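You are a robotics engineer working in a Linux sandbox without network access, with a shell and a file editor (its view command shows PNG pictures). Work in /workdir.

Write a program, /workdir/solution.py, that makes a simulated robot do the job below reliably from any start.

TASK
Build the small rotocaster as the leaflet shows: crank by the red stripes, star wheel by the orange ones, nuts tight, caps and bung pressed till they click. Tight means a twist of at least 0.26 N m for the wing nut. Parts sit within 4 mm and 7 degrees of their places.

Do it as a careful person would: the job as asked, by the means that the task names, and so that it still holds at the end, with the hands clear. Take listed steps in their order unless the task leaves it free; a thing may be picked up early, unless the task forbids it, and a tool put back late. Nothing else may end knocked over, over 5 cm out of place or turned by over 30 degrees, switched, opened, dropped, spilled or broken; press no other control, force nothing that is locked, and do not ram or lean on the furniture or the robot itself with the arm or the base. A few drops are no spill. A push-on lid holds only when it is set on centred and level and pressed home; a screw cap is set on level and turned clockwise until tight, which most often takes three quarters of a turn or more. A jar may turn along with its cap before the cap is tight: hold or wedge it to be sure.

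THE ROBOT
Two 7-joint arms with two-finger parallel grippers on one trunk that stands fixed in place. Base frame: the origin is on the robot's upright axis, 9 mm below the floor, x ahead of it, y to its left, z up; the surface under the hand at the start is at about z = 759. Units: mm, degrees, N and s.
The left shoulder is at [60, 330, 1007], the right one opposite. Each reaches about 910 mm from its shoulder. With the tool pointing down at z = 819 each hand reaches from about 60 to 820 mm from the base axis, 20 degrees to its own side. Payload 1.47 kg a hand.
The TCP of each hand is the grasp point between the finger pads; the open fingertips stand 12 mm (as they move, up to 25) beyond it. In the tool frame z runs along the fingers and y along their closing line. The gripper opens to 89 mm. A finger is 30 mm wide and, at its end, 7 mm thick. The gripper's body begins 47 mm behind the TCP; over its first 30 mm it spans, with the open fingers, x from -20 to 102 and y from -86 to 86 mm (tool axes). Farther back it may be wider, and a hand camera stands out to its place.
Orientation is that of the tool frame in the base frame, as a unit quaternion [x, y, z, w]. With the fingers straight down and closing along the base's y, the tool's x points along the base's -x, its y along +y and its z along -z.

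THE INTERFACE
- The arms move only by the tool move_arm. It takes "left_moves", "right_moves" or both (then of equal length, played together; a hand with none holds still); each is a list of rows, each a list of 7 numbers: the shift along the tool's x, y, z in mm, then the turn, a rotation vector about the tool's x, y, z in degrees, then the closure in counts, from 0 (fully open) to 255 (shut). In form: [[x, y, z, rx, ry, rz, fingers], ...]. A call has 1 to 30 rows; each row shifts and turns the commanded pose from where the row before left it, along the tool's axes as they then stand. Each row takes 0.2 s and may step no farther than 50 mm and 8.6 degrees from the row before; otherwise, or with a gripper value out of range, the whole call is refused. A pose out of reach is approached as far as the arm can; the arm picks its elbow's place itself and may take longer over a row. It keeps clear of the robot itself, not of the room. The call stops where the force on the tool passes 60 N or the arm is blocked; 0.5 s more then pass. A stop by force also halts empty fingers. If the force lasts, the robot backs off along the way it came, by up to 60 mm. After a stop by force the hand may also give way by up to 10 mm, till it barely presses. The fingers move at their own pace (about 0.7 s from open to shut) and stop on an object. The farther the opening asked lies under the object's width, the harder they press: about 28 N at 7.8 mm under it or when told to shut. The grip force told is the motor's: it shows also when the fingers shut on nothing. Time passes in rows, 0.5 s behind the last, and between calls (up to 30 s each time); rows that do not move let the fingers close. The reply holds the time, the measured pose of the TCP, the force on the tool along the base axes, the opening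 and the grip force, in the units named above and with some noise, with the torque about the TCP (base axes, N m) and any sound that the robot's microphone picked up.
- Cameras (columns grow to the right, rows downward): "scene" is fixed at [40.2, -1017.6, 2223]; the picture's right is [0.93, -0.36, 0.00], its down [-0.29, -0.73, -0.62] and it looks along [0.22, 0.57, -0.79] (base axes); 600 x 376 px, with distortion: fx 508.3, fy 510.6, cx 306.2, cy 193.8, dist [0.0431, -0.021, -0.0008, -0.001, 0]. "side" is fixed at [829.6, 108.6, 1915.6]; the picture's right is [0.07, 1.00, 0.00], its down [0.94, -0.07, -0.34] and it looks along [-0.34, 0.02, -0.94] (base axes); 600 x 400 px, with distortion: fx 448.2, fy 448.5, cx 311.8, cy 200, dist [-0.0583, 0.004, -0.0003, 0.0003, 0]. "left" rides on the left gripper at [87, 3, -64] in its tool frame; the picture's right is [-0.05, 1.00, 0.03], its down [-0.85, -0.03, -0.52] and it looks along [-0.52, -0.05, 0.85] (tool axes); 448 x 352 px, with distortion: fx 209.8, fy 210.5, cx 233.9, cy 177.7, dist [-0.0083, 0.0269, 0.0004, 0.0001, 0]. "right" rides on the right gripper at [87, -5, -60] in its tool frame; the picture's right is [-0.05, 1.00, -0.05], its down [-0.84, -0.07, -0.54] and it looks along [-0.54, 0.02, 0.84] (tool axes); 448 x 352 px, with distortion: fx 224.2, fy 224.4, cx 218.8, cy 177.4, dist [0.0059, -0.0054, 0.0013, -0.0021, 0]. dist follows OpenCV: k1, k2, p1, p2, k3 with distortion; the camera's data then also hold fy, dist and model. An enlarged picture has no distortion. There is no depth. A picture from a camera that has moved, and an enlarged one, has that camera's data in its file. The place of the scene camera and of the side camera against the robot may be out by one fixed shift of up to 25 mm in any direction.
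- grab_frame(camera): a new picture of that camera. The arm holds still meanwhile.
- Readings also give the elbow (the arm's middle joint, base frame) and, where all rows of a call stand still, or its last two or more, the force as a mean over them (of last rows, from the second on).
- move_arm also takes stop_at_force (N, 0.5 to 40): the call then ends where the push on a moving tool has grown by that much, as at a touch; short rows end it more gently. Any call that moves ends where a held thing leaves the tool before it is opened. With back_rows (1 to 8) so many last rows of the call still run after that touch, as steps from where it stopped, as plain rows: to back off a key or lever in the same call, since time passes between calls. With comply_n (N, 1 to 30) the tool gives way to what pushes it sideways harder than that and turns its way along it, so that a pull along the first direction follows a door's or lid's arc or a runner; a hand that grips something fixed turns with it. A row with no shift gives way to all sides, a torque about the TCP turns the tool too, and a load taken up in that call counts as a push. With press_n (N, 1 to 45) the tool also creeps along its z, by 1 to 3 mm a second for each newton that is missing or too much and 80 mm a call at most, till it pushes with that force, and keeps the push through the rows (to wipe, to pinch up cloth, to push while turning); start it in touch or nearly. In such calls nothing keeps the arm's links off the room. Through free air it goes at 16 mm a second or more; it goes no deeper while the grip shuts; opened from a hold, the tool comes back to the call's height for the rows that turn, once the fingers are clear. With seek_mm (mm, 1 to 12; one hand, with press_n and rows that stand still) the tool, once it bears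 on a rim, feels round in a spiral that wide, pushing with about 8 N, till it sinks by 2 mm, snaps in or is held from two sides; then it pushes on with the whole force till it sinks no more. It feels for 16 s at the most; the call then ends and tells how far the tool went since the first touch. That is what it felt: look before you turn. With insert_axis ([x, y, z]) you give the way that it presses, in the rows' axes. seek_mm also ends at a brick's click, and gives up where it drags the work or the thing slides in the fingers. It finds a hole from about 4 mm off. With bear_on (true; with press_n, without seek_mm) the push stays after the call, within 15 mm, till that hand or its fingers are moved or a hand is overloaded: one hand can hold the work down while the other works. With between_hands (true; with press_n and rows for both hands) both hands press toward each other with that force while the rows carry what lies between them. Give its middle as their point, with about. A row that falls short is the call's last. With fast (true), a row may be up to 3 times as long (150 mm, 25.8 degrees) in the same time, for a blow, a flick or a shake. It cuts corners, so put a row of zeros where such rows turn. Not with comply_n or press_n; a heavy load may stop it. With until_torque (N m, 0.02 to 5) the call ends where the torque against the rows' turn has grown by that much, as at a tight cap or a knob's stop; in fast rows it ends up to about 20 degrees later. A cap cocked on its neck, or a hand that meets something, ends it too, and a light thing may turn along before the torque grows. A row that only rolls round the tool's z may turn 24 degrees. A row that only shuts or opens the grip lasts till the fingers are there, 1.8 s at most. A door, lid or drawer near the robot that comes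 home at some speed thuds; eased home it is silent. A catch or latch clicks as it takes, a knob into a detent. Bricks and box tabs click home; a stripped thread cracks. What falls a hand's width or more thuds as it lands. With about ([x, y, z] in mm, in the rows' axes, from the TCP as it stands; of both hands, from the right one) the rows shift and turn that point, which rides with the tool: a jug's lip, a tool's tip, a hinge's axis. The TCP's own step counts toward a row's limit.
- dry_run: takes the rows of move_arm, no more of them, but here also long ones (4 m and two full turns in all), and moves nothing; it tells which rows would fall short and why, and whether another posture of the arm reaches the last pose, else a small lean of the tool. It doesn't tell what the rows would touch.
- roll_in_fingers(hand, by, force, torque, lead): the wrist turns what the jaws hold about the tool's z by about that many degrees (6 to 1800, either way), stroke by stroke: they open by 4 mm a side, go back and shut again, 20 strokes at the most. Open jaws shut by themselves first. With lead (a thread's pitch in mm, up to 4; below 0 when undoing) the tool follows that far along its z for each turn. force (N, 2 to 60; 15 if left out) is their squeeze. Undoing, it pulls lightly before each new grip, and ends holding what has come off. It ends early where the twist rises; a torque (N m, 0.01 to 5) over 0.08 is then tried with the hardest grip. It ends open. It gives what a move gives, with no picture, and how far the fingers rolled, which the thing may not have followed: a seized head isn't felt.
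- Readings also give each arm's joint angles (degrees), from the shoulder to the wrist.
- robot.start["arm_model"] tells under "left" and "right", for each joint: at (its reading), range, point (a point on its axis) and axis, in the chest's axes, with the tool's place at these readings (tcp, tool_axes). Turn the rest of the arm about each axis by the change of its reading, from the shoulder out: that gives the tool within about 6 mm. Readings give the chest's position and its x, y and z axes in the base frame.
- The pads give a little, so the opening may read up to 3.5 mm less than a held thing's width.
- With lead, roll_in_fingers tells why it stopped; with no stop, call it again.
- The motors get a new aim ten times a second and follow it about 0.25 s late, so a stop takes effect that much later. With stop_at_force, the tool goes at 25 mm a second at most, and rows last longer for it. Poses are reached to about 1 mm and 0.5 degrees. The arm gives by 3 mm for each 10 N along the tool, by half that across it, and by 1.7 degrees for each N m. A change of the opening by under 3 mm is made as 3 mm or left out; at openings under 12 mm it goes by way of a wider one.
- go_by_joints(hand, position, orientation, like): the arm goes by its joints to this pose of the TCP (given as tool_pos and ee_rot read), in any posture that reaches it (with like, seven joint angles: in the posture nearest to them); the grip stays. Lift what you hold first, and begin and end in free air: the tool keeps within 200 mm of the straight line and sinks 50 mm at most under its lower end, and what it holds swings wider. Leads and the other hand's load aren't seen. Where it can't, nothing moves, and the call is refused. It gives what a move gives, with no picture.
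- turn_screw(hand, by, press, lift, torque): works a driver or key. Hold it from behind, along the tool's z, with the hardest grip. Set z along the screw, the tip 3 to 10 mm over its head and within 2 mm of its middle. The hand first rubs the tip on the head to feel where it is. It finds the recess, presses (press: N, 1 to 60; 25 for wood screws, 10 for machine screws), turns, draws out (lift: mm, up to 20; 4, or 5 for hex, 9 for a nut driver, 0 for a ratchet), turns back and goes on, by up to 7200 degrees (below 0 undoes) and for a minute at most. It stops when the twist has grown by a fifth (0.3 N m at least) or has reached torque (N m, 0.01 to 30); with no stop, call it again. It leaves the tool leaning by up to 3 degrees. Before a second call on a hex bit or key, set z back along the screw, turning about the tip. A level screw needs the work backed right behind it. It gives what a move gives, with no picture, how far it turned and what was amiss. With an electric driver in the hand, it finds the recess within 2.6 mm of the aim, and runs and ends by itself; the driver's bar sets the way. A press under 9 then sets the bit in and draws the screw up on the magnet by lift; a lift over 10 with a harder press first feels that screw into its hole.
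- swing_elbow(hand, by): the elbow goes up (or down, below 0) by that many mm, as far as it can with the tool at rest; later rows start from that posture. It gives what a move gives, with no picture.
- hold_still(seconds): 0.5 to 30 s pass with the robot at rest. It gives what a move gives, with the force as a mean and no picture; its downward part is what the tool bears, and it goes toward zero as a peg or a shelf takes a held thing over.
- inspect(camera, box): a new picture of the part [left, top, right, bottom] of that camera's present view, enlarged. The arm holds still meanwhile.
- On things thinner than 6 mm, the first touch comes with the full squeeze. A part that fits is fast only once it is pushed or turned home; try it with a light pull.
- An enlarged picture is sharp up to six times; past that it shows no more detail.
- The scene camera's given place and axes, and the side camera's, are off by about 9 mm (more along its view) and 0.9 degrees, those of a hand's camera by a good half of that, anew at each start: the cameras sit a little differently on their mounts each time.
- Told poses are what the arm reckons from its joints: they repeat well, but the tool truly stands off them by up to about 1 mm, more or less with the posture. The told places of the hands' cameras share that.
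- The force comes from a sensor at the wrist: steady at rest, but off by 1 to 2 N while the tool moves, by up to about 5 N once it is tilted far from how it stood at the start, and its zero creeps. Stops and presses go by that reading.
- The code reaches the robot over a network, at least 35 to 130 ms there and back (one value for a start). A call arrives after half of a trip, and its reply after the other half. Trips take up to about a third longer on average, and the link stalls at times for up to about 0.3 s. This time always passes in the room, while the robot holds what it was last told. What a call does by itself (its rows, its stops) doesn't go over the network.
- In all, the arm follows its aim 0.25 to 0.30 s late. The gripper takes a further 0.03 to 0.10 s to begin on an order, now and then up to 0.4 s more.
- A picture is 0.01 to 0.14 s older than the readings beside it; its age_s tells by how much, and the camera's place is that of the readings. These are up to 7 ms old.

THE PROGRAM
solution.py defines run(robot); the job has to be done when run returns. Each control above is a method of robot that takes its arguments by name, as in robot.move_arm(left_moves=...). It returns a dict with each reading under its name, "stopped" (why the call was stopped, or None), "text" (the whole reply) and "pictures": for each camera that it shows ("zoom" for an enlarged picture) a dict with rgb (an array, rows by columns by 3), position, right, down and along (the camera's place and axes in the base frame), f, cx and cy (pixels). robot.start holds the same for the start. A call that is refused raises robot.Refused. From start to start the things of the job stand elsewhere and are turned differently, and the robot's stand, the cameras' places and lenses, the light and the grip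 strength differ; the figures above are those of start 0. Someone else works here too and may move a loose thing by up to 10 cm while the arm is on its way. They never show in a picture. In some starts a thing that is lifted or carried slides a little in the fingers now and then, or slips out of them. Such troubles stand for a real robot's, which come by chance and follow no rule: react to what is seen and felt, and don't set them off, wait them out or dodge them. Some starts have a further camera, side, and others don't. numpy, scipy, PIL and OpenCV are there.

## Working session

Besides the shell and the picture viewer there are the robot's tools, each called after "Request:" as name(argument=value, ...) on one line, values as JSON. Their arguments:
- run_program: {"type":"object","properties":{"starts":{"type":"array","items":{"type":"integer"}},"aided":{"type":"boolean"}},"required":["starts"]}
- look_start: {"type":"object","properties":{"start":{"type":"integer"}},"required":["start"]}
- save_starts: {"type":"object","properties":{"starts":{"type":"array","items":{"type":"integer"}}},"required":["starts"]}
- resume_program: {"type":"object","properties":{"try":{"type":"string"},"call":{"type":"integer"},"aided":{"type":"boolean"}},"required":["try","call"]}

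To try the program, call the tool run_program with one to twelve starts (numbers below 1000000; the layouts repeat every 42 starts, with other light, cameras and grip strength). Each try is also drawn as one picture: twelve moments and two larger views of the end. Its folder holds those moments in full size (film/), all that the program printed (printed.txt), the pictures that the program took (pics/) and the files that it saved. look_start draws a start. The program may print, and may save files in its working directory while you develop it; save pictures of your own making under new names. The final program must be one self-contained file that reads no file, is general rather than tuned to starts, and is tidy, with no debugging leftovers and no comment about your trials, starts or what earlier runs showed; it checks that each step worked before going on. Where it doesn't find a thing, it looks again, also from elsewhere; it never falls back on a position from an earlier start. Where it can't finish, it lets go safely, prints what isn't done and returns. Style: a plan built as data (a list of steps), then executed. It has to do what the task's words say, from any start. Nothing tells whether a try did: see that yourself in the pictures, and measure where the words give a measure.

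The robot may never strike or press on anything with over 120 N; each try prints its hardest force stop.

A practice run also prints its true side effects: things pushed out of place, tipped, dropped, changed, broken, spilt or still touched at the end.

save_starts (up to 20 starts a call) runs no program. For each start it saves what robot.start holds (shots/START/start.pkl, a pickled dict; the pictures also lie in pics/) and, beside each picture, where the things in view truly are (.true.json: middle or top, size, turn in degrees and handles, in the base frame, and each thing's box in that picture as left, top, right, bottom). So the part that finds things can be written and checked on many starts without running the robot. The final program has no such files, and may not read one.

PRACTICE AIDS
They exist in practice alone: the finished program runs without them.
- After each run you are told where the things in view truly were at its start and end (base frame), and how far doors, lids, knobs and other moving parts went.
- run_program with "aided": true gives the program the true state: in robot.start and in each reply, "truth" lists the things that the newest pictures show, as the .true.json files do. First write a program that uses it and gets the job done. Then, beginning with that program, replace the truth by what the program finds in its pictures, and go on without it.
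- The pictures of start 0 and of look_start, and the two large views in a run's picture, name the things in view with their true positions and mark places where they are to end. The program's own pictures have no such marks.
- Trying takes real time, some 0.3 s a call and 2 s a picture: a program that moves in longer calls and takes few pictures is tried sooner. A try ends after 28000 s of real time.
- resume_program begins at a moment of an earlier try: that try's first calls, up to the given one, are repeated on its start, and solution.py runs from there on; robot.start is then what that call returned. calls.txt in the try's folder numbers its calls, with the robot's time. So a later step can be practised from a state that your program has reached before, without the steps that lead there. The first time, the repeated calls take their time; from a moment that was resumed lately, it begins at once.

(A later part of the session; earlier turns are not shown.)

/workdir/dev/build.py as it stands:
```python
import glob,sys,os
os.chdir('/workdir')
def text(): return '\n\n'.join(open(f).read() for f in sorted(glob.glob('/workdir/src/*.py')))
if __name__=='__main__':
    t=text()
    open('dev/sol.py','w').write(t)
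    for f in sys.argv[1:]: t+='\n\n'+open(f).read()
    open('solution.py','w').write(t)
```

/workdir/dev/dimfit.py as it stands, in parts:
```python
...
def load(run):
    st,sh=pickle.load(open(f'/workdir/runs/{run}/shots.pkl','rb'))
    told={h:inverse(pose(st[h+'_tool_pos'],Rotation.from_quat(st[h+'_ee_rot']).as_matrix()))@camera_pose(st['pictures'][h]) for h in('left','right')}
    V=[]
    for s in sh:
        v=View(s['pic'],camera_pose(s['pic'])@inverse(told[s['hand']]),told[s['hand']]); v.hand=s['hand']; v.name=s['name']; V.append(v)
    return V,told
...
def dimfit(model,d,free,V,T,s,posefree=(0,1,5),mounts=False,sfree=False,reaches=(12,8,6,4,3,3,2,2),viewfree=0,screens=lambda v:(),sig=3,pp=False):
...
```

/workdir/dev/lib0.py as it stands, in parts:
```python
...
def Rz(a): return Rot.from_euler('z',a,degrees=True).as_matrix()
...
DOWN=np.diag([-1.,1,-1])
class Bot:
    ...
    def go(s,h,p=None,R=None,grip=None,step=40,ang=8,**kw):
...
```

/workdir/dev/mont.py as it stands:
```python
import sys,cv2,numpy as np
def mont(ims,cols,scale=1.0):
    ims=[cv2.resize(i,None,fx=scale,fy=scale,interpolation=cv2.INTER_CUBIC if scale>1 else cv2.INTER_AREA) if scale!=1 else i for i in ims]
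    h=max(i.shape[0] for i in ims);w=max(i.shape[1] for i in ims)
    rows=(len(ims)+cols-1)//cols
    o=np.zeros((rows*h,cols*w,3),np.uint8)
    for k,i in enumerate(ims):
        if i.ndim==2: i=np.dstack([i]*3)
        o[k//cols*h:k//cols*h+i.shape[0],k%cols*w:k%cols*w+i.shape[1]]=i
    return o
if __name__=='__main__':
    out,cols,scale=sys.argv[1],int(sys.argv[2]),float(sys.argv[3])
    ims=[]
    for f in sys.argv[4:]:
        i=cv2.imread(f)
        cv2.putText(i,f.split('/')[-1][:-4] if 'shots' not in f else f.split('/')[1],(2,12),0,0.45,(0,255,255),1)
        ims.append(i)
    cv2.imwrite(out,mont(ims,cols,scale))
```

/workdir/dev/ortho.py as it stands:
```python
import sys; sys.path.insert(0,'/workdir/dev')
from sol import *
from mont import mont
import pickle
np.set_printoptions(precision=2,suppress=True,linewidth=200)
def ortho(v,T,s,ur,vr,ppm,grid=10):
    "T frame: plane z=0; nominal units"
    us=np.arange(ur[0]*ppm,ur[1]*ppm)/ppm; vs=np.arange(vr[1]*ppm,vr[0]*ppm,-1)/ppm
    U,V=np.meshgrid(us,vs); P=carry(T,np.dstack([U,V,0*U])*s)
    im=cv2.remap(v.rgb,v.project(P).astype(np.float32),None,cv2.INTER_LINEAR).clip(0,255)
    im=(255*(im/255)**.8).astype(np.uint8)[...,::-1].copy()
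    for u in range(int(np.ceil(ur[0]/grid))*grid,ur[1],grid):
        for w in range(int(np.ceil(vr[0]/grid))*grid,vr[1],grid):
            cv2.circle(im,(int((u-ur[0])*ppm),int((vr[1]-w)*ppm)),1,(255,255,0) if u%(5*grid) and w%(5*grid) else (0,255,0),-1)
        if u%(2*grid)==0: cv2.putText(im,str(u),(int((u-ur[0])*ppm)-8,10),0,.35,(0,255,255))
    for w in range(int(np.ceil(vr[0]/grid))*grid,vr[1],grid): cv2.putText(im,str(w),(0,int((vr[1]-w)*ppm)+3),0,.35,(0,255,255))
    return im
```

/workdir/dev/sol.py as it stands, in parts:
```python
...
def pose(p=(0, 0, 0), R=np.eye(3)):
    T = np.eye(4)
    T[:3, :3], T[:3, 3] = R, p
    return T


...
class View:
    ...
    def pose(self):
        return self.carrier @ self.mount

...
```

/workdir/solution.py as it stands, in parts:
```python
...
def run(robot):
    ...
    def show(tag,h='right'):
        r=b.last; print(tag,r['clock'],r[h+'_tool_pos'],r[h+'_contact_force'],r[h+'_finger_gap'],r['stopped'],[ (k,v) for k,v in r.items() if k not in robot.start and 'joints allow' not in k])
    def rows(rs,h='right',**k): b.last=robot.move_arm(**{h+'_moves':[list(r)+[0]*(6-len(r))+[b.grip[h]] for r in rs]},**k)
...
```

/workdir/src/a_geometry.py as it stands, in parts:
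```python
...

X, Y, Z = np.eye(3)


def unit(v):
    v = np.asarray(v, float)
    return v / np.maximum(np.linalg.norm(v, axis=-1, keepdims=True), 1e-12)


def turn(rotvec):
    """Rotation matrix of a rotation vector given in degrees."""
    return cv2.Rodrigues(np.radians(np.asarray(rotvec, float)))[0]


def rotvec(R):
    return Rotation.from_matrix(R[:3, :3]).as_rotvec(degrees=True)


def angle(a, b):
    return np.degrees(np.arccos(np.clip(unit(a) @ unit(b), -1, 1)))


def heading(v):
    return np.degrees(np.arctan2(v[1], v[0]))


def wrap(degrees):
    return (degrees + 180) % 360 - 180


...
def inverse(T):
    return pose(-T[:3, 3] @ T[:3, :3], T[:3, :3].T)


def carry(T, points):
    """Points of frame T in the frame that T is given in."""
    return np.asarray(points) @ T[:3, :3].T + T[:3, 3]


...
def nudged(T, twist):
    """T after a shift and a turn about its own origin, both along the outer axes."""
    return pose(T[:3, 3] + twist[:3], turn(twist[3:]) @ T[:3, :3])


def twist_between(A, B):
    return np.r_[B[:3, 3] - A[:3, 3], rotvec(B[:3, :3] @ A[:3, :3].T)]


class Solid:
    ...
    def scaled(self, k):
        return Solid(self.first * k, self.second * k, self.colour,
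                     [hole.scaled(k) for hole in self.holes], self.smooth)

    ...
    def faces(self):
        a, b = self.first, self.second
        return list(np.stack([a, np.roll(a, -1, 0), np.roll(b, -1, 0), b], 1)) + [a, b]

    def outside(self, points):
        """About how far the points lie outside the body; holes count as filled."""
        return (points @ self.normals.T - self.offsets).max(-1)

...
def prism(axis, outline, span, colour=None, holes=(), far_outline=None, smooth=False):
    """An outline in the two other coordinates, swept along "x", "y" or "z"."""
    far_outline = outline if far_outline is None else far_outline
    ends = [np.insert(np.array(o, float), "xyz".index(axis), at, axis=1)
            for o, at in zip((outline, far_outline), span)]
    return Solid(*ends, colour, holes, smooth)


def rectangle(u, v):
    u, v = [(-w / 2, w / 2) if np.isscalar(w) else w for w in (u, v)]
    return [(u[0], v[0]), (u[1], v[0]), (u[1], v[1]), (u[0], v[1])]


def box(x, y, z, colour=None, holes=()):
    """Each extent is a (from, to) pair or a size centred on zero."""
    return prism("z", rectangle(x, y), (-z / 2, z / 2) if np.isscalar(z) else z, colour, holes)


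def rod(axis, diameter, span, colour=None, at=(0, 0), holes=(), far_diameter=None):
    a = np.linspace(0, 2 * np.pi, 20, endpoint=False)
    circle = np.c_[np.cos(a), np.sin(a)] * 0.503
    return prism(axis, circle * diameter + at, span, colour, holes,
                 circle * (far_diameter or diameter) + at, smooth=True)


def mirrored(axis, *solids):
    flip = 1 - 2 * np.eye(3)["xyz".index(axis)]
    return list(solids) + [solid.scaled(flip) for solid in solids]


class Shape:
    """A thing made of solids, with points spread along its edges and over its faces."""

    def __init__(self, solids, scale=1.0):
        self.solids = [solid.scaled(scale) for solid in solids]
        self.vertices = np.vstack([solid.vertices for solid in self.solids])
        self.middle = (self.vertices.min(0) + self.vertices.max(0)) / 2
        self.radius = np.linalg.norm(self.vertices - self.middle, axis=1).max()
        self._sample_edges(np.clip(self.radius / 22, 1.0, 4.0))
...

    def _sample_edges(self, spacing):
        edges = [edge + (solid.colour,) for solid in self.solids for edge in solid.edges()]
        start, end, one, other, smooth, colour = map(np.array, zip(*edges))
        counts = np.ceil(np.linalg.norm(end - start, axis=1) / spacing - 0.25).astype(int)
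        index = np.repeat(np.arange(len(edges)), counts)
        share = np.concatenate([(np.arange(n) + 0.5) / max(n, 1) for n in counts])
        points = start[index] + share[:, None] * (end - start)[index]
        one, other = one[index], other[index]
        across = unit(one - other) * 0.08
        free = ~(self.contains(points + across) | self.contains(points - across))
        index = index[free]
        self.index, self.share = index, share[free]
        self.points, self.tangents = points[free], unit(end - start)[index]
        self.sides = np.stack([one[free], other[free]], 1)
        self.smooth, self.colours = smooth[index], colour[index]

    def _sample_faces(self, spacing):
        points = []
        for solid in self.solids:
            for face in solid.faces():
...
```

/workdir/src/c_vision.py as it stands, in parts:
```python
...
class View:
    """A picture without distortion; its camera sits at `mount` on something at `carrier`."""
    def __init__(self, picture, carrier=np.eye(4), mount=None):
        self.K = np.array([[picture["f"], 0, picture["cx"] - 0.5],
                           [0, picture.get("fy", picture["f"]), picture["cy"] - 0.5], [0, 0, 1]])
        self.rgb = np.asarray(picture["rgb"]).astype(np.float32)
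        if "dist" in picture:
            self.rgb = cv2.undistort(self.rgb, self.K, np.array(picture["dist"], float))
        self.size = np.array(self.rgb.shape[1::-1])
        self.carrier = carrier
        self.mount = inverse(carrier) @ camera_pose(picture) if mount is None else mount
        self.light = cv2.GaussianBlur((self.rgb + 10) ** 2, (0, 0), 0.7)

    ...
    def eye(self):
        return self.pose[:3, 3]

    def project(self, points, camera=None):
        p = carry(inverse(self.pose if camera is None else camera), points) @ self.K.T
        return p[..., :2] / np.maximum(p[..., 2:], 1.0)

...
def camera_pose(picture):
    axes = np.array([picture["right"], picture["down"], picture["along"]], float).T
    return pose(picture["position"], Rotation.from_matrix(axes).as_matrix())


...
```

View /tmp/m.png

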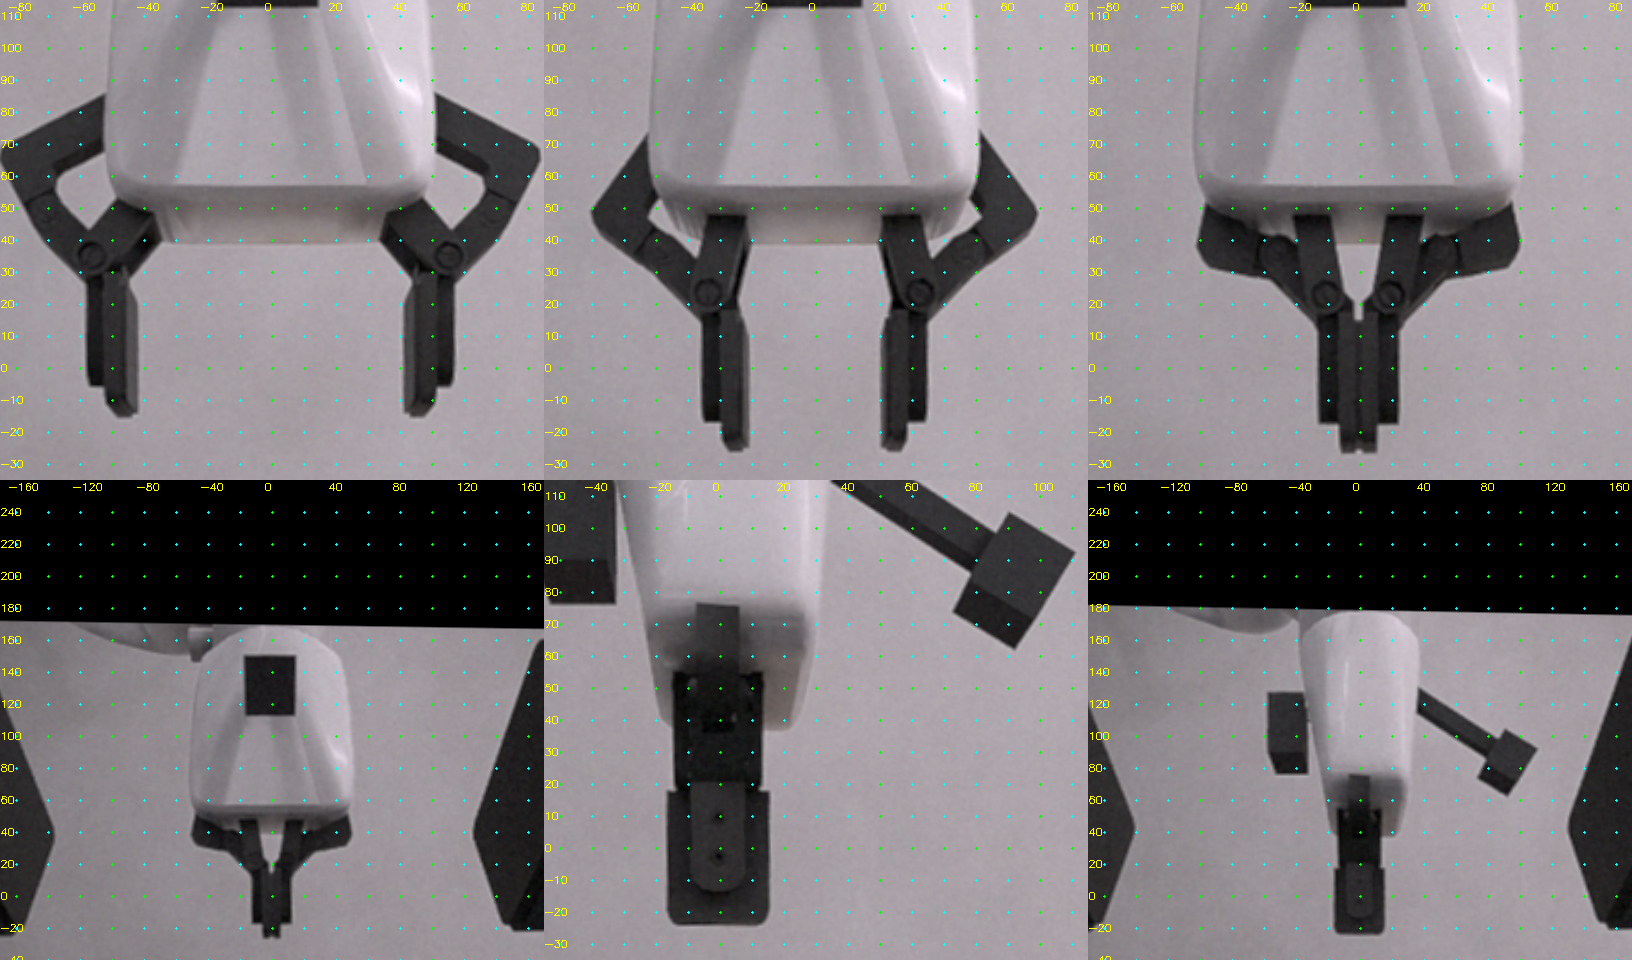

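```bash
cd /workdir
cat dev/lib0.py > solution.py; cat >> solution.py <<'E'
def run(robot):
    b=Bot(robot); log=[]
    def toolR(psi): return Rz(psi-180)@DOWN
    c=np.zeros(6)
    def rows(tag,rs,h='right',**k):
        rs=[list(r)+[0]*(6-len(r)) for r in rs]; c[:]+=np.sum(rs,0)
        b.last=robot.move_arm(**{h+'_moves':[r+[b.grip[h]] for r in rs]},**k)
        p,R=b.pose(h); log.append((tag,c.copy(),(p-P)@toolR(0),Rot.from_matrix(toolR(0).T@R).as_rotvec(degrees=True),b.last['right_joint angles']))
    b.go('left',[400,400,1050])
    P=np.array([520,-50,950.])
    b.last=robot.go_by_joints(hand='right',position=list(P),orientation=list(Rot.from_matrix(toolR(0)).as_quat()),like=[30,0,0,100,0,80,30])
    for i in range(3): rows('still',[[0]])
    for i in range(10): rows('x+',[[.25],[0]])
    for i in range(10): rows('x-',[[-.25],[0]])
    for i in range(8): rows('y+',[[0,.5],[0]])
    for i in range(8): rows('z+',[[0,0,1],[0]])
    for i in range(6): rows('z+5',[[0,0,1]]*5+[[0]],stop_at_force=5)
    for i in range(6): rows('updown',[[0,0,-5],[0,0,5],[0]])
    for i in range(3): rows('updown',[[0,0,-5],[0,0,5]]); rows('still',[[0]])
    for i in range(6): rows('wiggle',[[.6],[-.6],[0]])
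    for i in range(3): rows('press',[[0]]*2,press_n=5)
    pickle.dump(log,open('log.pkl','wb'))
E
```

```text
(no output)
```

Request:
run_program(starts=[0], aided=true)

```text
start 0: the program ran to its end; ended at 80 s after 68 calls; force stops 0; side effects: none; picture: runs/007_start0/film.png
truly, at the start (base frame, mm): caster base board middle [487.0, 142.0, 779.0], turned -163.0 degrees; upright middle [715.0, -181.0, 833.0], turned 174.0 degrees; frame rest middle [454.0, 519.0, 815.0], turned 126.0 degrees; upright middle [709.0, -237.0, 833.0], turned 174.0 degrees; frame rest middle [395.0, 604.0, 815.0], turned -104.0 degrees; striker peg middle [780.0, -297.0, 781.0], turned -173.0 degrees; outer frame middle [644.0, 541.0, 772.0], turned 58.0 degrees; inner frame middle [340.0, 314.0, 791.0], turned -84.0 degrees; star wheel middle [648.0, -293.0, 779.0], turned 78.0 degrees; crank middle [611.0, -45.0, 768.0], turned 119.0 degrees; lower mould half middle [496.0, -390.0, 772.0], turned -109.0 degrees; upper mould half middle [368.0, -430.0, 770.0], turned 12.0 degrees; clamp batten middle [496.0, -263.0, 764.0], turned 114.0 degrees; blue bearing cap middle [560.0, -330.0, 769.0], turned -82.0 degrees; blue bearing cap middle [602.0, -143.0, 766.0], turned 155.0 degrees; black bearing cap middle [647.0, -409.0, 766.0], turned -29.0 degrees
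truly, at the end (base frame, mm): caster base board middle [487.0, 142.0, 779.0], turned -163.0 degrees; upright middle [715.0, -181.0, 833.0], turned 174.0 degrees; frame rest middle [454.0, 519.0, 815.0], turned 126.0 degrees; upright middle [709.0, -237.0, 833.0], turned 174.0 degrees; frame rest middle [395.0, 604.0, 815.0], turned -104.0 degrees; striker peg middle [780.0, -297.0, 781.0], turned -173.0 degrees; outer frame middle [644.0, 541.0, 772.0], turned 58.0 degrees; inner frame middle [340.0, 314.0, 791.0], turned -84.0 degrees; star wheel middle [648.0, -293.0, 779.0], turned 78.0 degrees; crank middle [611.0, -45.0, 768.0], turned 119.0 degrees; lower mould half middle [496.0, -390.0, 772.0], turned -109.0 degrees; upper mould half middle [368.0, -430.0, 770.0], turned 12.0 degrees; clamp batten middle [496.0, -263.0, 764.0], turned 114.0 degrees; blue bearing cap middle [560.0, -330.0, 769.0], turned -82.0 degrees; blue bearing cap middle [602.0, -143.0, 766.0], turned 155.0 degrees; black bearing cap middle [647.0, -409.0, 766.0], turned -29.0 degrees
```

```bash
cd /workdir; python3 -c "
import pickle,numpy as np
np.set_printoptions(precision=2,suppress=True,linewidth=200)
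for t,c,p,r,q in pickle.load(open('runs/007_start0/log.pkl','rb')): print(t,*c[:3].round(2),'| err',*(p-c[:3]).round(2),'|',*r.round(2))"
```

```text
still 0.0 0.0 0.0 | err 0.1 0.1 0.1 | -0.23 -0.0 -0.23
still 0.0 0.0 0.0 | err 0.1 0.1 0.2 | -0.23 -0.0 -0.23
still 0.0 0.0 0.0 | err 0.1 0.1 0.2 | -0.23 -0.0 -0.23
x+ 0.25 0.0 0.0 | err -0.15 0.1 0.2 | -0.23 -0.0 -0.23
x+ 0.5 0.0 0.0 | err -0.4 0.1 0.2 | -0.23 -0.0 -0.23
x+ 0.75 0.0 0.0 | err -0.65 0.1 0.2 | -0.23 -0.0 -0.23
x+ 1.0 0.0 0.0 | err -0.9 0.1 0.2 | -0.23 -0.0 -0.23
x+ 1.25 0.0 0.0 | err -0.25 0.3 0.2 | -0.23 -0.0 -0.23
x+ 1.5 0.0 0.0 | err -0.5 0.3 0.2 | -0.23 -0.0 -0.23
x+ 1.75 0.0 0.0 | err -0.35 -0.4 0.2 | -0.23 -0.0 -0.23
x+ 2.0 0.0 0.0 | err -0.6 -0.3 0.2 | -0.23 -0.0 -0.23
x+ 2.25 0.0 0.0 | err -0.85 -0.3 0.2 | -0.23 -0.0 -0.23
x+ 2.5 0.0 0.0 | err -0.1 0.1 0.1 | -0.23 -0.0 -0.23
x- 2.25 0.0 0.0 | err 0.05 0.1 0.1 | -0.23 -0.0 -0.23
x- 2.0 0.0 0.0 | err -0.6 -0.6 0.5 | -0.23 -0.0 -0.23
x- 1.75 0.0 0.0 | err -0.25 -0.6 0.5 | -0.23 -0.0 -0.23
x- 1.5 0.0 0.0 | err 0.0 -0.6 0.5 | -0.23 -0.0 -0.23
x- 1.25 0.0 0.0 | err 0.25 -0.6 0.5 | -0.23 -0.0 -0.23
x- 1.0 0.0 0.0 | err 0.5 -0.6 0.5 | -0.23 -0.0 -0.23
x- 0.75 0.0 0.0 | err -0.65 0.0 0.2 | -0.23 -0.0 -0.23
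x- 0.5 0.0 0.0 | err -0.4 0.1 0.4 | -0.23 -0.0 -0.23
x- 0.25 0.0 0.0 | err -0.15 0.1 0.3 | -0.23 -0.0 -0.23
x- 0.0 0.0 0.0 | err 0.1 0.1 0.3 | -0.23 -0.0 -0.23
y+ 0.0 0.5 0.0 | err 0.1 -0.4 0.3 | -0.23 -0.0 -0.23
y+ 0.0 1.0 0.0 | err -0.2 0.3 0.0 | -0.23 -0.0 -0.23
y+ 0.0 1.5 0.0 | err -0.2 -0.3 0.2 | -0.23 -0.0 -0.23
y+ 0.0 2.0 0.0 | err 0.1 0.6 0.2 | -0.23 -0.0 -0.23
y+ 0.0 2.5 0.0 | err -0.0 0.0 0.3 | -0.23 -0.0 -0.23
y+ 0.0 3.0 0.0 | err -0.0 -0.5 0.2 | -0.23 -0.0 -0.23
y+ 0.0 3.5 0.0 | err -0.0 -0.2 0.1 | -0.23 -0.0 -0.23
y+ 0.0 4.0 0.0 | err -0.0 -0.7 0.2 | -0.23 -0.0 -0.23
z+ 0.0 4.0 1.0 | err -0.5 0.5 0.2 | -0.23 -0.0 -0.23
z+ 0.0 4.0 2.0 | err -0.6 0.3 0.2 | -0.23 -0.0 -0.23
z+ 0.0 4.0 3.0 | err -0.0 -0.7 0.4 | -0.23 -0.0 -0.23
z+ 0.0 4.0 4.0 | err -0.7 0.3 0.2 | -0.23 -0.0 -0.23
z+ 0.0 4.0 5.0 | err -0.2 -0.7 0.1 | -0.23 -0.0 -0.23
z+ 0.0 4.0 6.0 | err -0.7 0.3 0.0 | -0.23 -0.0 -0.23
z+ 0.0 4.0 7.0 | err -0.3 0.3 0.4 | -0.23 -0.0 -0.23
z+ 0.0 4.0 8.0 | err -0.4 0.2 0.1 | -0.23 -0.0 -0.23
z+5 0.0 4.0 13.0 | err -0.2 0.2 0.0 | -0.23 -0.0 -0.23
z+5 0.0 4.0 18.0 | err -0.2 0.0 0.5 | -0.23 -0.0 -0.23
z+5 0.0 4.0 23.0 | err -0.1 -0.1 -0.3 | -0.23 -0.0 -0.23
z+5 0.0 4.0 28.0 | err -0.1 0.1 0.5 | -0.23 -0.0 -0.23
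z+5 0.0 4.0 33.0 | err 0.1 -0.3 0.1 | -0.23 -0.0 -0.23
z+5 0.0 4.0 38.0 | err 0.1 -0.3 0.6 | -0.23 -0.0 -0.23
updown 0.0 4.0 38.0 | err -0.0 -0.3 0.4 | -0.23 -0.0 -0.23
updown 0.0 4.0 38.0 | err -0.1 -0.2 0.5 | -0.23 -0.0 -0.23
updown 0.0 4.0 38.0 | err -0.0 -0.3 0.2 | -0.23 -0.0 -0.23
updown 0.0 4.0 38.0 | err -0.1 0.5 0.2 | -0.23 -0.0 -0.23
updown 0.0 4.0 38.0 | err 0.2 0.1 0.1 | -0.23 -0.0 -0.23
updown 0.0 4.0 38.0 | err 0.1 0.1 0.0 | -0.23 -0.0 -0.23
updown 0.0 4.0 38.0 | err 0.1 0.0 0.6 | -0.23 -0.0 -0.23
still 0.0 4.0 38.0 | err 0.2 0.0 0.2 | -0.23 -0.0 -0.23
updown 0.0 4.0 38.0 | err 0.3 0.0 0.1 | -0.23 -0.0 -0.23
still 0.0 4.0 38.0 | err 0.3 0.1 0.1 | -0.23 -0.0 -0.23
updown 0.0 4.0 38.0 | err 0.4 0.0 -0.1 | -0.23 -0.0 -0.23
still 0.0 4.0 38.0 | err 0.3 0.0 0.1 | -0.23 -0.0 -0.23
wiggle 0.0 4.0 38.0 | err 0.3 0.0 0.0 | -0.23 -0.0 -0.23
wiggle 0.0 4.0 38.0 | err 0.3 0.0 0.0 | -0.23 -0.0 -0.23
wiggle 0.0 4.0 38.0 | err 0.3 0.0 0.0 | -0.23 -0.0 -0.23
wiggle 0.0 4.0 38.0 | err 0.3 0.0 0.0 | -0.23 -0.0 -0.23
wiggle 0.0 4.0 38.0 | err 0.3 0.0 0.0 | -0.23 -0.0 -0.23
wiggle 0.0 4.0 38.0 | err 0.3 0.0 0.0 | -0.23 -0.0 -0.23
press 0.0 4.0 38.0 | err 0.4 0.0 4.4 | -0.23 -0.0 -0.23
press 0.0 4.0 38.0 | err 0.3 -0.1 9.0 | -0.23 -0.0 -0.23
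press 0.0 4.0 38.0 | err 0.4 -0.1 13.4 | -0.23 -0.0 -0.23
```

```bash
cd /workdir && cat > src/b_parts.py <<'E'
# ---------------------------------------------------------------------------
# The kit, at its nominal size
# ---------------------------------------------------------------------------


def fork(floor, y, colour):
    """The two prongs of an open bearing."""
    outline = [(4.4, floor), (14, floor), (14, floor + 9), (6.4, floor + 9), (4.4, floor + 7)]
    return mirrored("x", prism("y", outline, y, colour))


def axles(axis, root, drive):
    """A frame's stub axles; the one toward `drive` (+1 or -1) has a collar and a square end."""
    def stub(diameter, start, end, sign=drive):
        return rod(axis, diameter, (sign * start, sign * end), "steel", at=(0, 18))

    square, tip = rectangle(8, (14, 22)), rectangle(5, (15.5, 20.5))
    start, shoulder, collar, plain_end = root
    return [stub(14, start, shoulder), stub(14, start, shoulder, -drive), stub(8, shoulder, collar),
            stub(8, shoulder, plain_end, -drive), stub(11, collar, collar + 4),
            prism(axis, square, (drive * (collar + 4), drive * (collar + 20)), "steel"),
            prism(axis, square, (drive * (collar + 20), drive * (collar + 22)), "steel", far_outline=tip)]


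SOLIDS = {
    "board": [
        box(339.8, 219.6, (3.4, 21), "wood",
            holes=[*mirrored("y", box(81, (49.6, 86.6), (11, 21))), rod("z", 14.5, (6, 21), at=(22, 0))]),
        *mirrored("x", box((73.8, 106.1), 202.3, (21, 25), "slate"),
                  box((111.3, 148.9), 95.4, (21, 43), "pale", holes=[box((122.4, 137.8), 60.7, (21, 43))])),
        box((152.2, 167.3), 212.3, (21, 21.3), "red"), box(120.6, (-106.4, -92), (21, 21.3), "orange")],
    "rack": [box(230, 90, (1, 27), "wood",
                 holes=[box((-55.3, -7), 15.3, (18, 27)), box((22, 38), 61.5, (8, 27)),
                        box((82, 98), 61.5, (8, 27))])],
    "peg": [rod("z", 12, (0, 1), "ochre", far_diameter=14), rod("z", 14, (1, 46), "ochre"),
            rod("z", 14, (46, 47), "ochre", far_diameter=12)],
    "rest": [box(80, 36, (0, 119), "green")],
    "upright": [
        prism("y", [(-30, 0), (30, 0), (30, 46), (14, 124), (-14, 124), (-30, 46)], (-7.5, 7.5), "pale"),
        box(28, 15, (124, 133), "pale"), *fork(133, (-7.5, 7.5), "pale")],
    "outer frame": [
        *mirrored("x", box((99.4, 113.6), 170.2, (0, 27.6), "pale")),
        *mirrored("y", box(198.8, (71.1, 85.1), (0, 13.8), "pale"), *fork(13.8, (71.1, 85.1), "white")),
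        box((100.3, 112.7), 166.4, (27.6, 27.9), "red"), *axles("x", (113.6, 120.8, 139, 141), 1)],
    "inner frame": [
        *mirrored("x", box((63.2, 75.2), 116.2, (0, 13.8), "pale"),
                  rod("z", 6, (13.8, 68), "steel", at=(50.2, 0))),
        *mirrored("y", box(126.4, (46.1, 58.2), (0, 25.6), "pale")),
        box(126.4, 68, (0, 13.8), "wood", holes=[box(71, 55.2, (6, 13.8))]),
        box(122.4, (-57.3, -47), (25.6, 25.9), "orange"), *axles("y", (58.2, 68.5, 87, 88), -1)],
    "crank": [box((0, 15.6), 17.8, 17.8, "red", holes=[prism("x", rectangle(8.4, 8.4), (0, 15.6))]),
              box((9, 15.6), (-61.4, -8.9), 17.8, "red"), rod("x", 17.8, (15.6, 52.8), "black", at=(-52, 0))],
    "star wheel": [
        box(18, 14, 18, "orange", holes=[prism("y", rectangle(8.5, 8.5), (-7, 7))]),
        *mirrored("x", *mirrored("z", prism("y", [(9, 4.8), (21.2, 17), (17, 21.2), (4.8, 9)], (-7, 7),
                                            "orange")))],
    "lower mould": [
        box(69.8, 53.8, (0, 21.8), "white", holes=[rod("z", 34.8, (8, 21.8))]),
        *mirrored("x", *mirrored("y", rod("z", 8.8, (21.8, 27), "white", at=(27, 19), far_diameter=5.3)))],
    "upper mould": [box(69.8, 53.8, (0, 21.8), "white",
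                        holes=[rod("z", 13, (14, 21.8)), rod("z", 34.8, (0, 14))])],
    "batten": [box(128, 32, (0, 10), "brown",
                   holes=[rod("z", 20.8, (0, 10)), *mirrored("x", rod("z", 7, (0, 10), at=(50.2, 0)))])],
    "wing nut": [
        rod("z", 19, (0, 2.2), "steel", holes=[rod("z", 6.4, (0, 2.2))]),
        rod("z", 13, (2.2, 10.8), "steel", holes=[rod("z", 6.4, (2.2, 10.8))]),
        *mirrored("x", prism("y", [(5, 2.8), (15.4, 8.6), (18.5, 18), (16, 21.4), (10.2, 21.4), (5, 10.7)],
                             (-1.6, 1.6), "steel"))],
    "bung": [rod("z", 12.6, (-6, 0), "yellow"), rod("z", 18, (0, 23.5), "yellow"),
             rod("z", 18, (23.5, 25.5), "yellow", far_diameter=14)],
}
SOLIDS.update({colour + " cap": [box(38.6, 14.2, (8, 19.8), colour),
                                 *mirrored("x", box((14.5, 19.3), 14.2, (0, 8), colour))]
               for colour in ("blue", "black")})
E
cat > src/d_arm.py <<'E'
# ---------------------------------------------------------------------------
# An arm with its gripper and camera
# ---------------------------------------------------------------------------

FULL_GAP = 88.8
DOWN = np.diag([1.0, -1.0, -1.0])


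class Trouble(Exception):
    """Something didn't work out; the step is looked at afresh."""


def tool_axes(yaw, lean=(0, 0, 0)):
    """Fingers down with the camera toward `yaw`, then leaning by a rotation vector."""
    return turn(lean) @ turn(Z * yaw) @ DOWN


def yaw_and_lean(T):
    lean = unit(np.cross(-Z, T[:3, 2])) * angle(-Z, T[:3, 2])
    return heading(turn(-lean) @ T[:3, 0]), lean


def tip_reach(gap):
    """How far the fingertips stand beyond the TCP; the fingers swing on links."""
    return np.sqrt(55 ** 2 - ((gap - 18) / 2) ** 2) - 29.9


def hand_boxes(gap):
    """The hand as (low corner, high corner) boxes in the tool frame; the first four are the fingers."""
    tip, half = tip_reach(gap), gap / 2
    finger = np.array([[(-16, half, tip - 42), (16, half + 7, tip)],
                       [(-8.5, half, tip - 46), (8.5, half + 13.5, tip - 8)],
                       [(-14, half + 1, tip - 75), (14, half + 26, tip - 41)],
                       [(-14, half + 1, tip - 85), (14, half + 38, tip - 49)],
                       [(-8, half + 1, tip - 95), (8, min(half + 51, 86), tip - 57)]])
    other = (finger * [1, -1, 1])
    fingers = np.stack([finger, np.sort(other, axis=1)], 1).reshape(-1, 2, 3)
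    body = [[(-24, -52, -80), (24, 52, -47)], [(-40, -52, -160), (40, 52, -80)],
            [(-60, -17, -127), (-30, 17, -76)], [(70, -22, -108), (112, 22, -64)],
            [(35, -8, -130), (80, 8, -88)], [(-46, -46, -290), (46, 46, -160)]]
    return np.vstack([fingers, body])


def box_corners(boxes):
    picks = np.array(list(itertools.product((0, 1), repeat=3)))
    return boxes[:, picks, [0, 1, 2]].reshape(-1, 3)


def box_distance(boxes, points):
    """The least distance between any of the boxes and any of the points."""
    if not len(points):
        return np.inf
    apart = np.maximum(np.maximum(boxes[:, None, 0] - points, points - boxes[:, None, 1]), 0)
    return np.sqrt(np.einsum("bpj,bpj->bp", apart, apart).min())


class Arm:
    def __init__(self, robot, side):
        self.robot, self.side, self.reading = robot, side, robot.start
        self.outward = 1 if side == "left" else -1
        model = robot.start["arm_model"][side]
        chest = pose(robot.start["chest position"], np.array(robot.start["chest axes"]).T)
        self.zero, self.limits = np.array(model["at"]), np.array(model["range"])
        self.pivots, self.axes = carry(chest, model["point"]), unit(model["axis"]) @ chest[:3, :3].T
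        self.zero_tool = chest @ pose(model["tcp"], np.array(model["tool_axes"]).T)
        self.shoulder = self.pivots[0]
        self.lens = View(robot.start["pictures"][side], self.tool)
        self.told_mount = self.mount = self.lens.mount
        self.aim, self.doubt, self.closure = self.tool, 1.0, 0

    @property
    def tool(self):
        return pose(self.read("tool_pos"), Rotation.from_quat(self.read("ee_rot")).as_matrix())

    @property
    def gap(self):
        return float(self.read("finger_gap"))

    @property
    def force(self):
        return np.array(self.reading.get(self.side + "_mean force", self.read("contact_force")))

    def read(self, name):
        return np.array(self.reading[f"{self.side}_{name}"], float)

    # Kinematics

    def chain(self, joints):
        """The tool's pose and each joint's pivot and axis at these joint angles."""
        R, p, pivots, axes = np.eye(3), np.zeros(3), [], []
        for pivot, axis, by in zip(self.pivots, self.axes, joints - self.zero):
            pivots.append(R @ pivot + p)
            axes.append(R @ axis)
            R = R @ turn(axis * by)
            p = pivots[-1] - R @ pivot
        return pose(p, R) @ self.zero_tool, np.array(pivots), np.array(axes)

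    def solve(self, T, joints):
        """Joint angles near the given ones that put the tool at T, or None."""
        weights = np.array([1, 1, 1, 4, 4, 4])
        for _ in range(30):
            tool, pivots, axes = self.chain(joints)
            error = twist_between(tool, T) * weights
            if np.abs(error).max() < 0.5:
                return joints
            J = np.c_[np.radians(np.cross(axes, tool[:3, 3] - pivots)), axes].T * weights[:, None]
            step = J.T @ np.linalg.solve(J @ J.T + 0.02 * np.eye(6), error)
            joints = joints + step / max(1, np.abs(step).max() / 20)
        return None

    def bearing(self, T):
        return heading(T[:3, 3] - self.shoulder)

    def posture(self, T):
        """The elbow-up joint angles for a tool pose, or None if it is out of easy reach."""
        wrist = T[:3, 3] - 247 * T[:3, 2] - self.shoulder
        if np.linalg.norm(wrist) > 720:
            return None
        bearing = heading(wrist)
        roll = wrap(yaw_and_lean(T)[0] - bearing)
        joints = self.solve(T, np.array([-self.outward * bearing, 10, 0, 105, 0, 65, self.outward * roll]))
        if joints is None:
            return None
        joints[6] = wrap(joints[6])
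        return joints if self.slack(joints) > 0 else None

    def slack(self, joints):
        """How many degrees the joints keep from their ends, the elbow from being stretched."""
        ends = np.minimum(joints - self.limits[:, 0], self.limits[:, 1] - joints)
        return min(ends.min() - 4, ends[6] - 12, joints[3] - 40, 140 - joints[5])

    def between(self, A, B, share):
        """Poses on the way from A to B, rolling the way round that the wrist can."""
        (yaw_a, lean_a), (yaw_b, lean_b) = yaw_and_lean(A), yaw_and_lean(B)
        joints = self.posture(B)
        rolls = [self.outward * self.read("joint angles")[6], 0 if joints is None else self.outward * joints[6]]
        yaw_a, yaw_b = [self.bearing(T) + roll + wrap(yaw - self.bearing(T) - roll)
                        for T, yaw, roll in zip((A, B), (yaw_a, yaw_b), rolls)]
        if share is None:
            turning = abs(yaw_b - yaw_a) + np.linalg.norm(lean_b - lean_a)
            share = np.linspace(0, 1, int(max(np.linalg.norm(B[:3, 3] - A[:3, 3]) / 35, turning / 8)) + 2)
        return [pose(A[:3, 3] + k * (B[:3, 3] - A[:3, 3]),
                     tool_axes(yaw_a + k * (yaw_b - yaw_a), lean_a + k * (lean_b - lean_a))) for k in share]

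    # Moving

    def rows(self, path, stride):
        """Rows of move_arm that lead from the commanded pose through the poses of the path."""
        rows, here = [], self.aim
        for T in path:
            shift, by = T[:3, 3] - here[:3, 3], rotvec(inverse(here) @ T)
            n = int(max(np.linalg.norm(shift) / stride, np.linalg.norm(by) / 8.4)) + 1
            rows += [[*shift / n @ here[:3, :3] @ turn(by * i / n), *by / n] for i in range(n)]
            here = T
        return rows

    def send(self, rows, **options):
        rows = [[float(v) for v in row] + [self.closure] for row in rows]
        self.reading = self.robot.move_arm(**{self.side + "_moves": rows}, **options)
        return self.reading["stopped"]

    def move(self, *path, stride=45, **options):
        """Goes through free air; True unless something stopped it."""
        rows = self.rows(path, stride) + [[0] * 6]
        self.doubt += (0.003 * np.linalg.norm(path[-1][:3, 3] - self.aim[:3, 3])) ** 2 + 1e-3
        self.aim = path[-1]
        if any(self.send(rows[i:i + 30], **options) for i in range(0, len(rows), 30)):
            self.aim, self.doubt = self.tool, 1.0
            return False
        miss = twist_between(self.aim, self.tool)
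        arrived = np.abs(miss).max() < 2.5 or self.doubt > 5
        gain = self.doubt / (self.doubt + 0.12) if arrived else 1.0
        self.aim = nudged(self.aim, miss * np.repeat([gain, max(gain, 0.5)], 3))
        self.doubt = 0.12 * gain
        return arrived

    def rejoin(self, T):
        """Goes to T by the joints, ending elbow-up."""
        self.reading = self.robot.go_by_joints(
            hand=self.side, position=T[:3, 3].tolist(), like=self.posture(T).tolist(),
            orientation=Rotation.from_matrix(T[:3, :3]).as_quat().tolist())
        self.aim, self.doubt = self.tool, 1.0

    # Looking

    def fingers(self, gap=None):
        """The fingers as a shape, a little enlarged, to tell what they hide."""
        boxes = hand_boxes(self.gap if gap is None else gap)[:6] + [[-1.2], [1.2]]
        return Screen([box(*extents.T) for extents in boxes])

    def picture(self, window=None):
        """A picture from the hand: all of it, or the window (left, top, right, bottom) enlarged."""
        if window is None:
            picture = self.robot.grab_frame(camera=self.side)["pictures"][self.side]
        else:
            window = [int(round(v)) for v in window]
            picture = self.robot.inspect(camera=self.side, box=window)["pictures"]["zoom"]
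        view = View(picture, camera_pose(picture) @ inverse(self.told_mount), self.mount)
        view.arm, view.screens = self, [(self.fingers(), view.carrier)]
        return view

    def look(self, points, margin=1.25):
        """An enlarged picture that takes in these points."""
        size = self.lens.size
        pixels = np.clip(self.lens.project(points, self.tool @ self.mount), 0, size)
        half = size * np.clip((np.ptp(pixels, axis=0) * margin / size).max(), 1 / 6, 0.995) / 2
        middle = np.clip((pixels.min(0) + pixels.max(0)) / 2, half, size - half)
        return self.picture([*middle - half, *middle + half])

    def with_camera_at(self, eye, R):
        return pose(eye - R @ self.mount[:3, 3], R)
E
python3 - <<'E'
p='src/a_geometry.py';t=open(p).read()
old=t[t.index("class Shape:"):t.index("    def _sample_edges")]
new='''class Screen:
    """Solids that may stand in the way of a view."""

    def __init__(self, solids):
        self.solids = solids
        self.vertices = np.vstack([solid.vertices for solid in solids])
        self.middle = (self.vertices.min(0) + self.vertices.max(0)) / 2
        self.radius = np.linalg.norm(self.vertices - self.middle, axis=1).max()

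    def contains(self, points):
        return np.any([solid.contains(points) for solid in self.solids], axis=0)

    def hides(self, points, eye):
        return np.any([solid.hides(points, eye) for solid in self.solids], axis=0)


class Shape(Screen):
    """A thing made of solids, with points spread along its edges and over its faces."""

    def __init__(self, solids, scale=1.0):
        super().__init__([solid.scaled(scale) for solid in solids])
        self._sample_edges(np.clip(self.radius / 25, 1.0, 3.0))
        self._sample_faces(np.clip(self.radius / 12, 2.5, 12.0))

'''
t=t.replace(old,new)
t=t.replace('''        self.smooth, self.colours = smooth[index], colour[index]
''','''        self.smooth, self.colours = smooth[index], colour[index]
        outer = np.all([solid.outside(self.points + side * 0.05) > 0 for solid in self.solids
                        for side in self.sides.transpose(1, 0, 2)], axis=0)
        self.points -= BEVEL * self.sides.sum(1) * (outer & ~self.smooth)[:, None]
''').replace("X, Y, Z = np.eye(3)\n","X, Y, Z = np.eye(3)\nBEVEL = 0.15\n")
open(p,'w').write(t)
p='src/c_vision.py';t=open(p).read()
t=t.replace("        self.carrier = carrier\n","        self.carrier, self.arm, self.screens = carrier, None, []\n")
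open(p,'w').write(t)
E
cat > dev/t_survey.py <<'E'
import pickle
def run(robot):
    A={s:Arm(robot,s) for s in('left','right')}; out=[]
    b=[t for t in robot.start['truth'] if 'board' in t['name']][0]; B=np.array(b['centre'])
    def keep(v,name): out.append(dict(name=name,side=v.arm.side,K=v.K,rgb=v.rgb.round().clip(0,255).astype(np.uint8),carrier=v.carrier,mount=v.mount))
    def go(a,T):
        ok=a.move(*a.between(a.aim,T,None)[1:],T)
        if not ok: print('short',a.side,T[:3,3],a.reading['stopped'])
    def nadir(a,x,y,z=1190):
        yaw=heading(np.array([x,y,0])-a.shoulder)
        return a.with_camera_at(np.array([x,y,z]),turn(Z*yaw)@tool_axes(0,Y*-38))
    park=lambda a: pose([250,a.outward*620,1120],tool_axes(a.outward*57))
    for a in A.values(): a.rejoin(park(a))
    for a in A.values():
        spots=[(470,-560),(700,-460),(680,-180),(470,-250)] if a.side=='right' else [(470,550),(700,450),(480,200)]
        for x,y in spots:
            go(a,nadir(a,x,y)); keep(a.picture(),'wide')
            if a.side=='right':
                for u in(40,214):
                    for v in(0,130): keep(a.picture([u,v,u+194,v+152]),'tile')
        for roll,lean,d in[(0,(0,0),330),(-130,(0,20),300),(-50,(20,0),270),(50,(-15,-30),330),(130,(0,-15),280)]:
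            for pull in np.arange(0,200,20):
                az=heading(B-a.shoulder); R=turn(Z*az)@turn([lean[0],lean[1],0])@tool_axes(roll)
                T=a.with_camera_at(B-R@unit([-.3,0,1])*d-pull*turn(Z*az)@X,R)
                if a.posture(T) is not None: break
            T[2,3]=max(T[2,3],980)
            go(a,T); keep(a.look(B+np.array([[1,1,0],[1,-1,0],[-1,1,0],[-1,-1,0]])*[170,110,0]@turn(Z*b['yaw']).T,1.0),'calib')
        go(a,park(a))
    pickle.dump(out,open('views.pkl','wb'))
E
python3 dev/build.py dev/t_survey.py; cat > dev/tmp.py <<'E'
from ortho import *
import time
from types import SimpleNamespace as NS
t=time.time()
for k,v in SOLIDS.items():
    s=Shape(v); print(k,len(s.points),len(s.skin),end='; ')
print(time.time()-t)
r=NS(start=pickle.load(open('../shots/7/start.pkl','rb')))
for side in('left','right'):
    a=Arm(r,side); t=time.time()
    print(a.posture(pose([250,a.outward*620,1120],tool_axes(a.outward*57))),a.posture(pose([500,0,800],tool_axes(100,X*50))),a.posture(pose([280,a.outward*280,775],tool_axes(10))),time.time()-t)
E
cd dev; python3 tmp.py
```

```text
board 1870 2301; rack 614 849; peg 1060 1157; rest 316 996; upright 322 656; outer frame 1856 1558; inner frame 2340 2266; crank 744 866; star wheel 536 1190; lower mould 696 1430; upper mould 404 1100; batten 380 608; wing nut 590 762; bung 800 992; blue cap 352 720; black cap 352 720; 0.15245676040649414
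[-56.76 -24.47   0.   115.56   0.    88.9    0.24] [ 53.73  61.84  -6.47  56.74 -25.3  101.15 152.73] None 0.003430604934692383
[-56.79 -24.41   0.   115.51   0.    88.89   0.21] [   7.96   27.     18.15  121.93   78.28   37.86 -144.65] None 0.0032644271850585938
```

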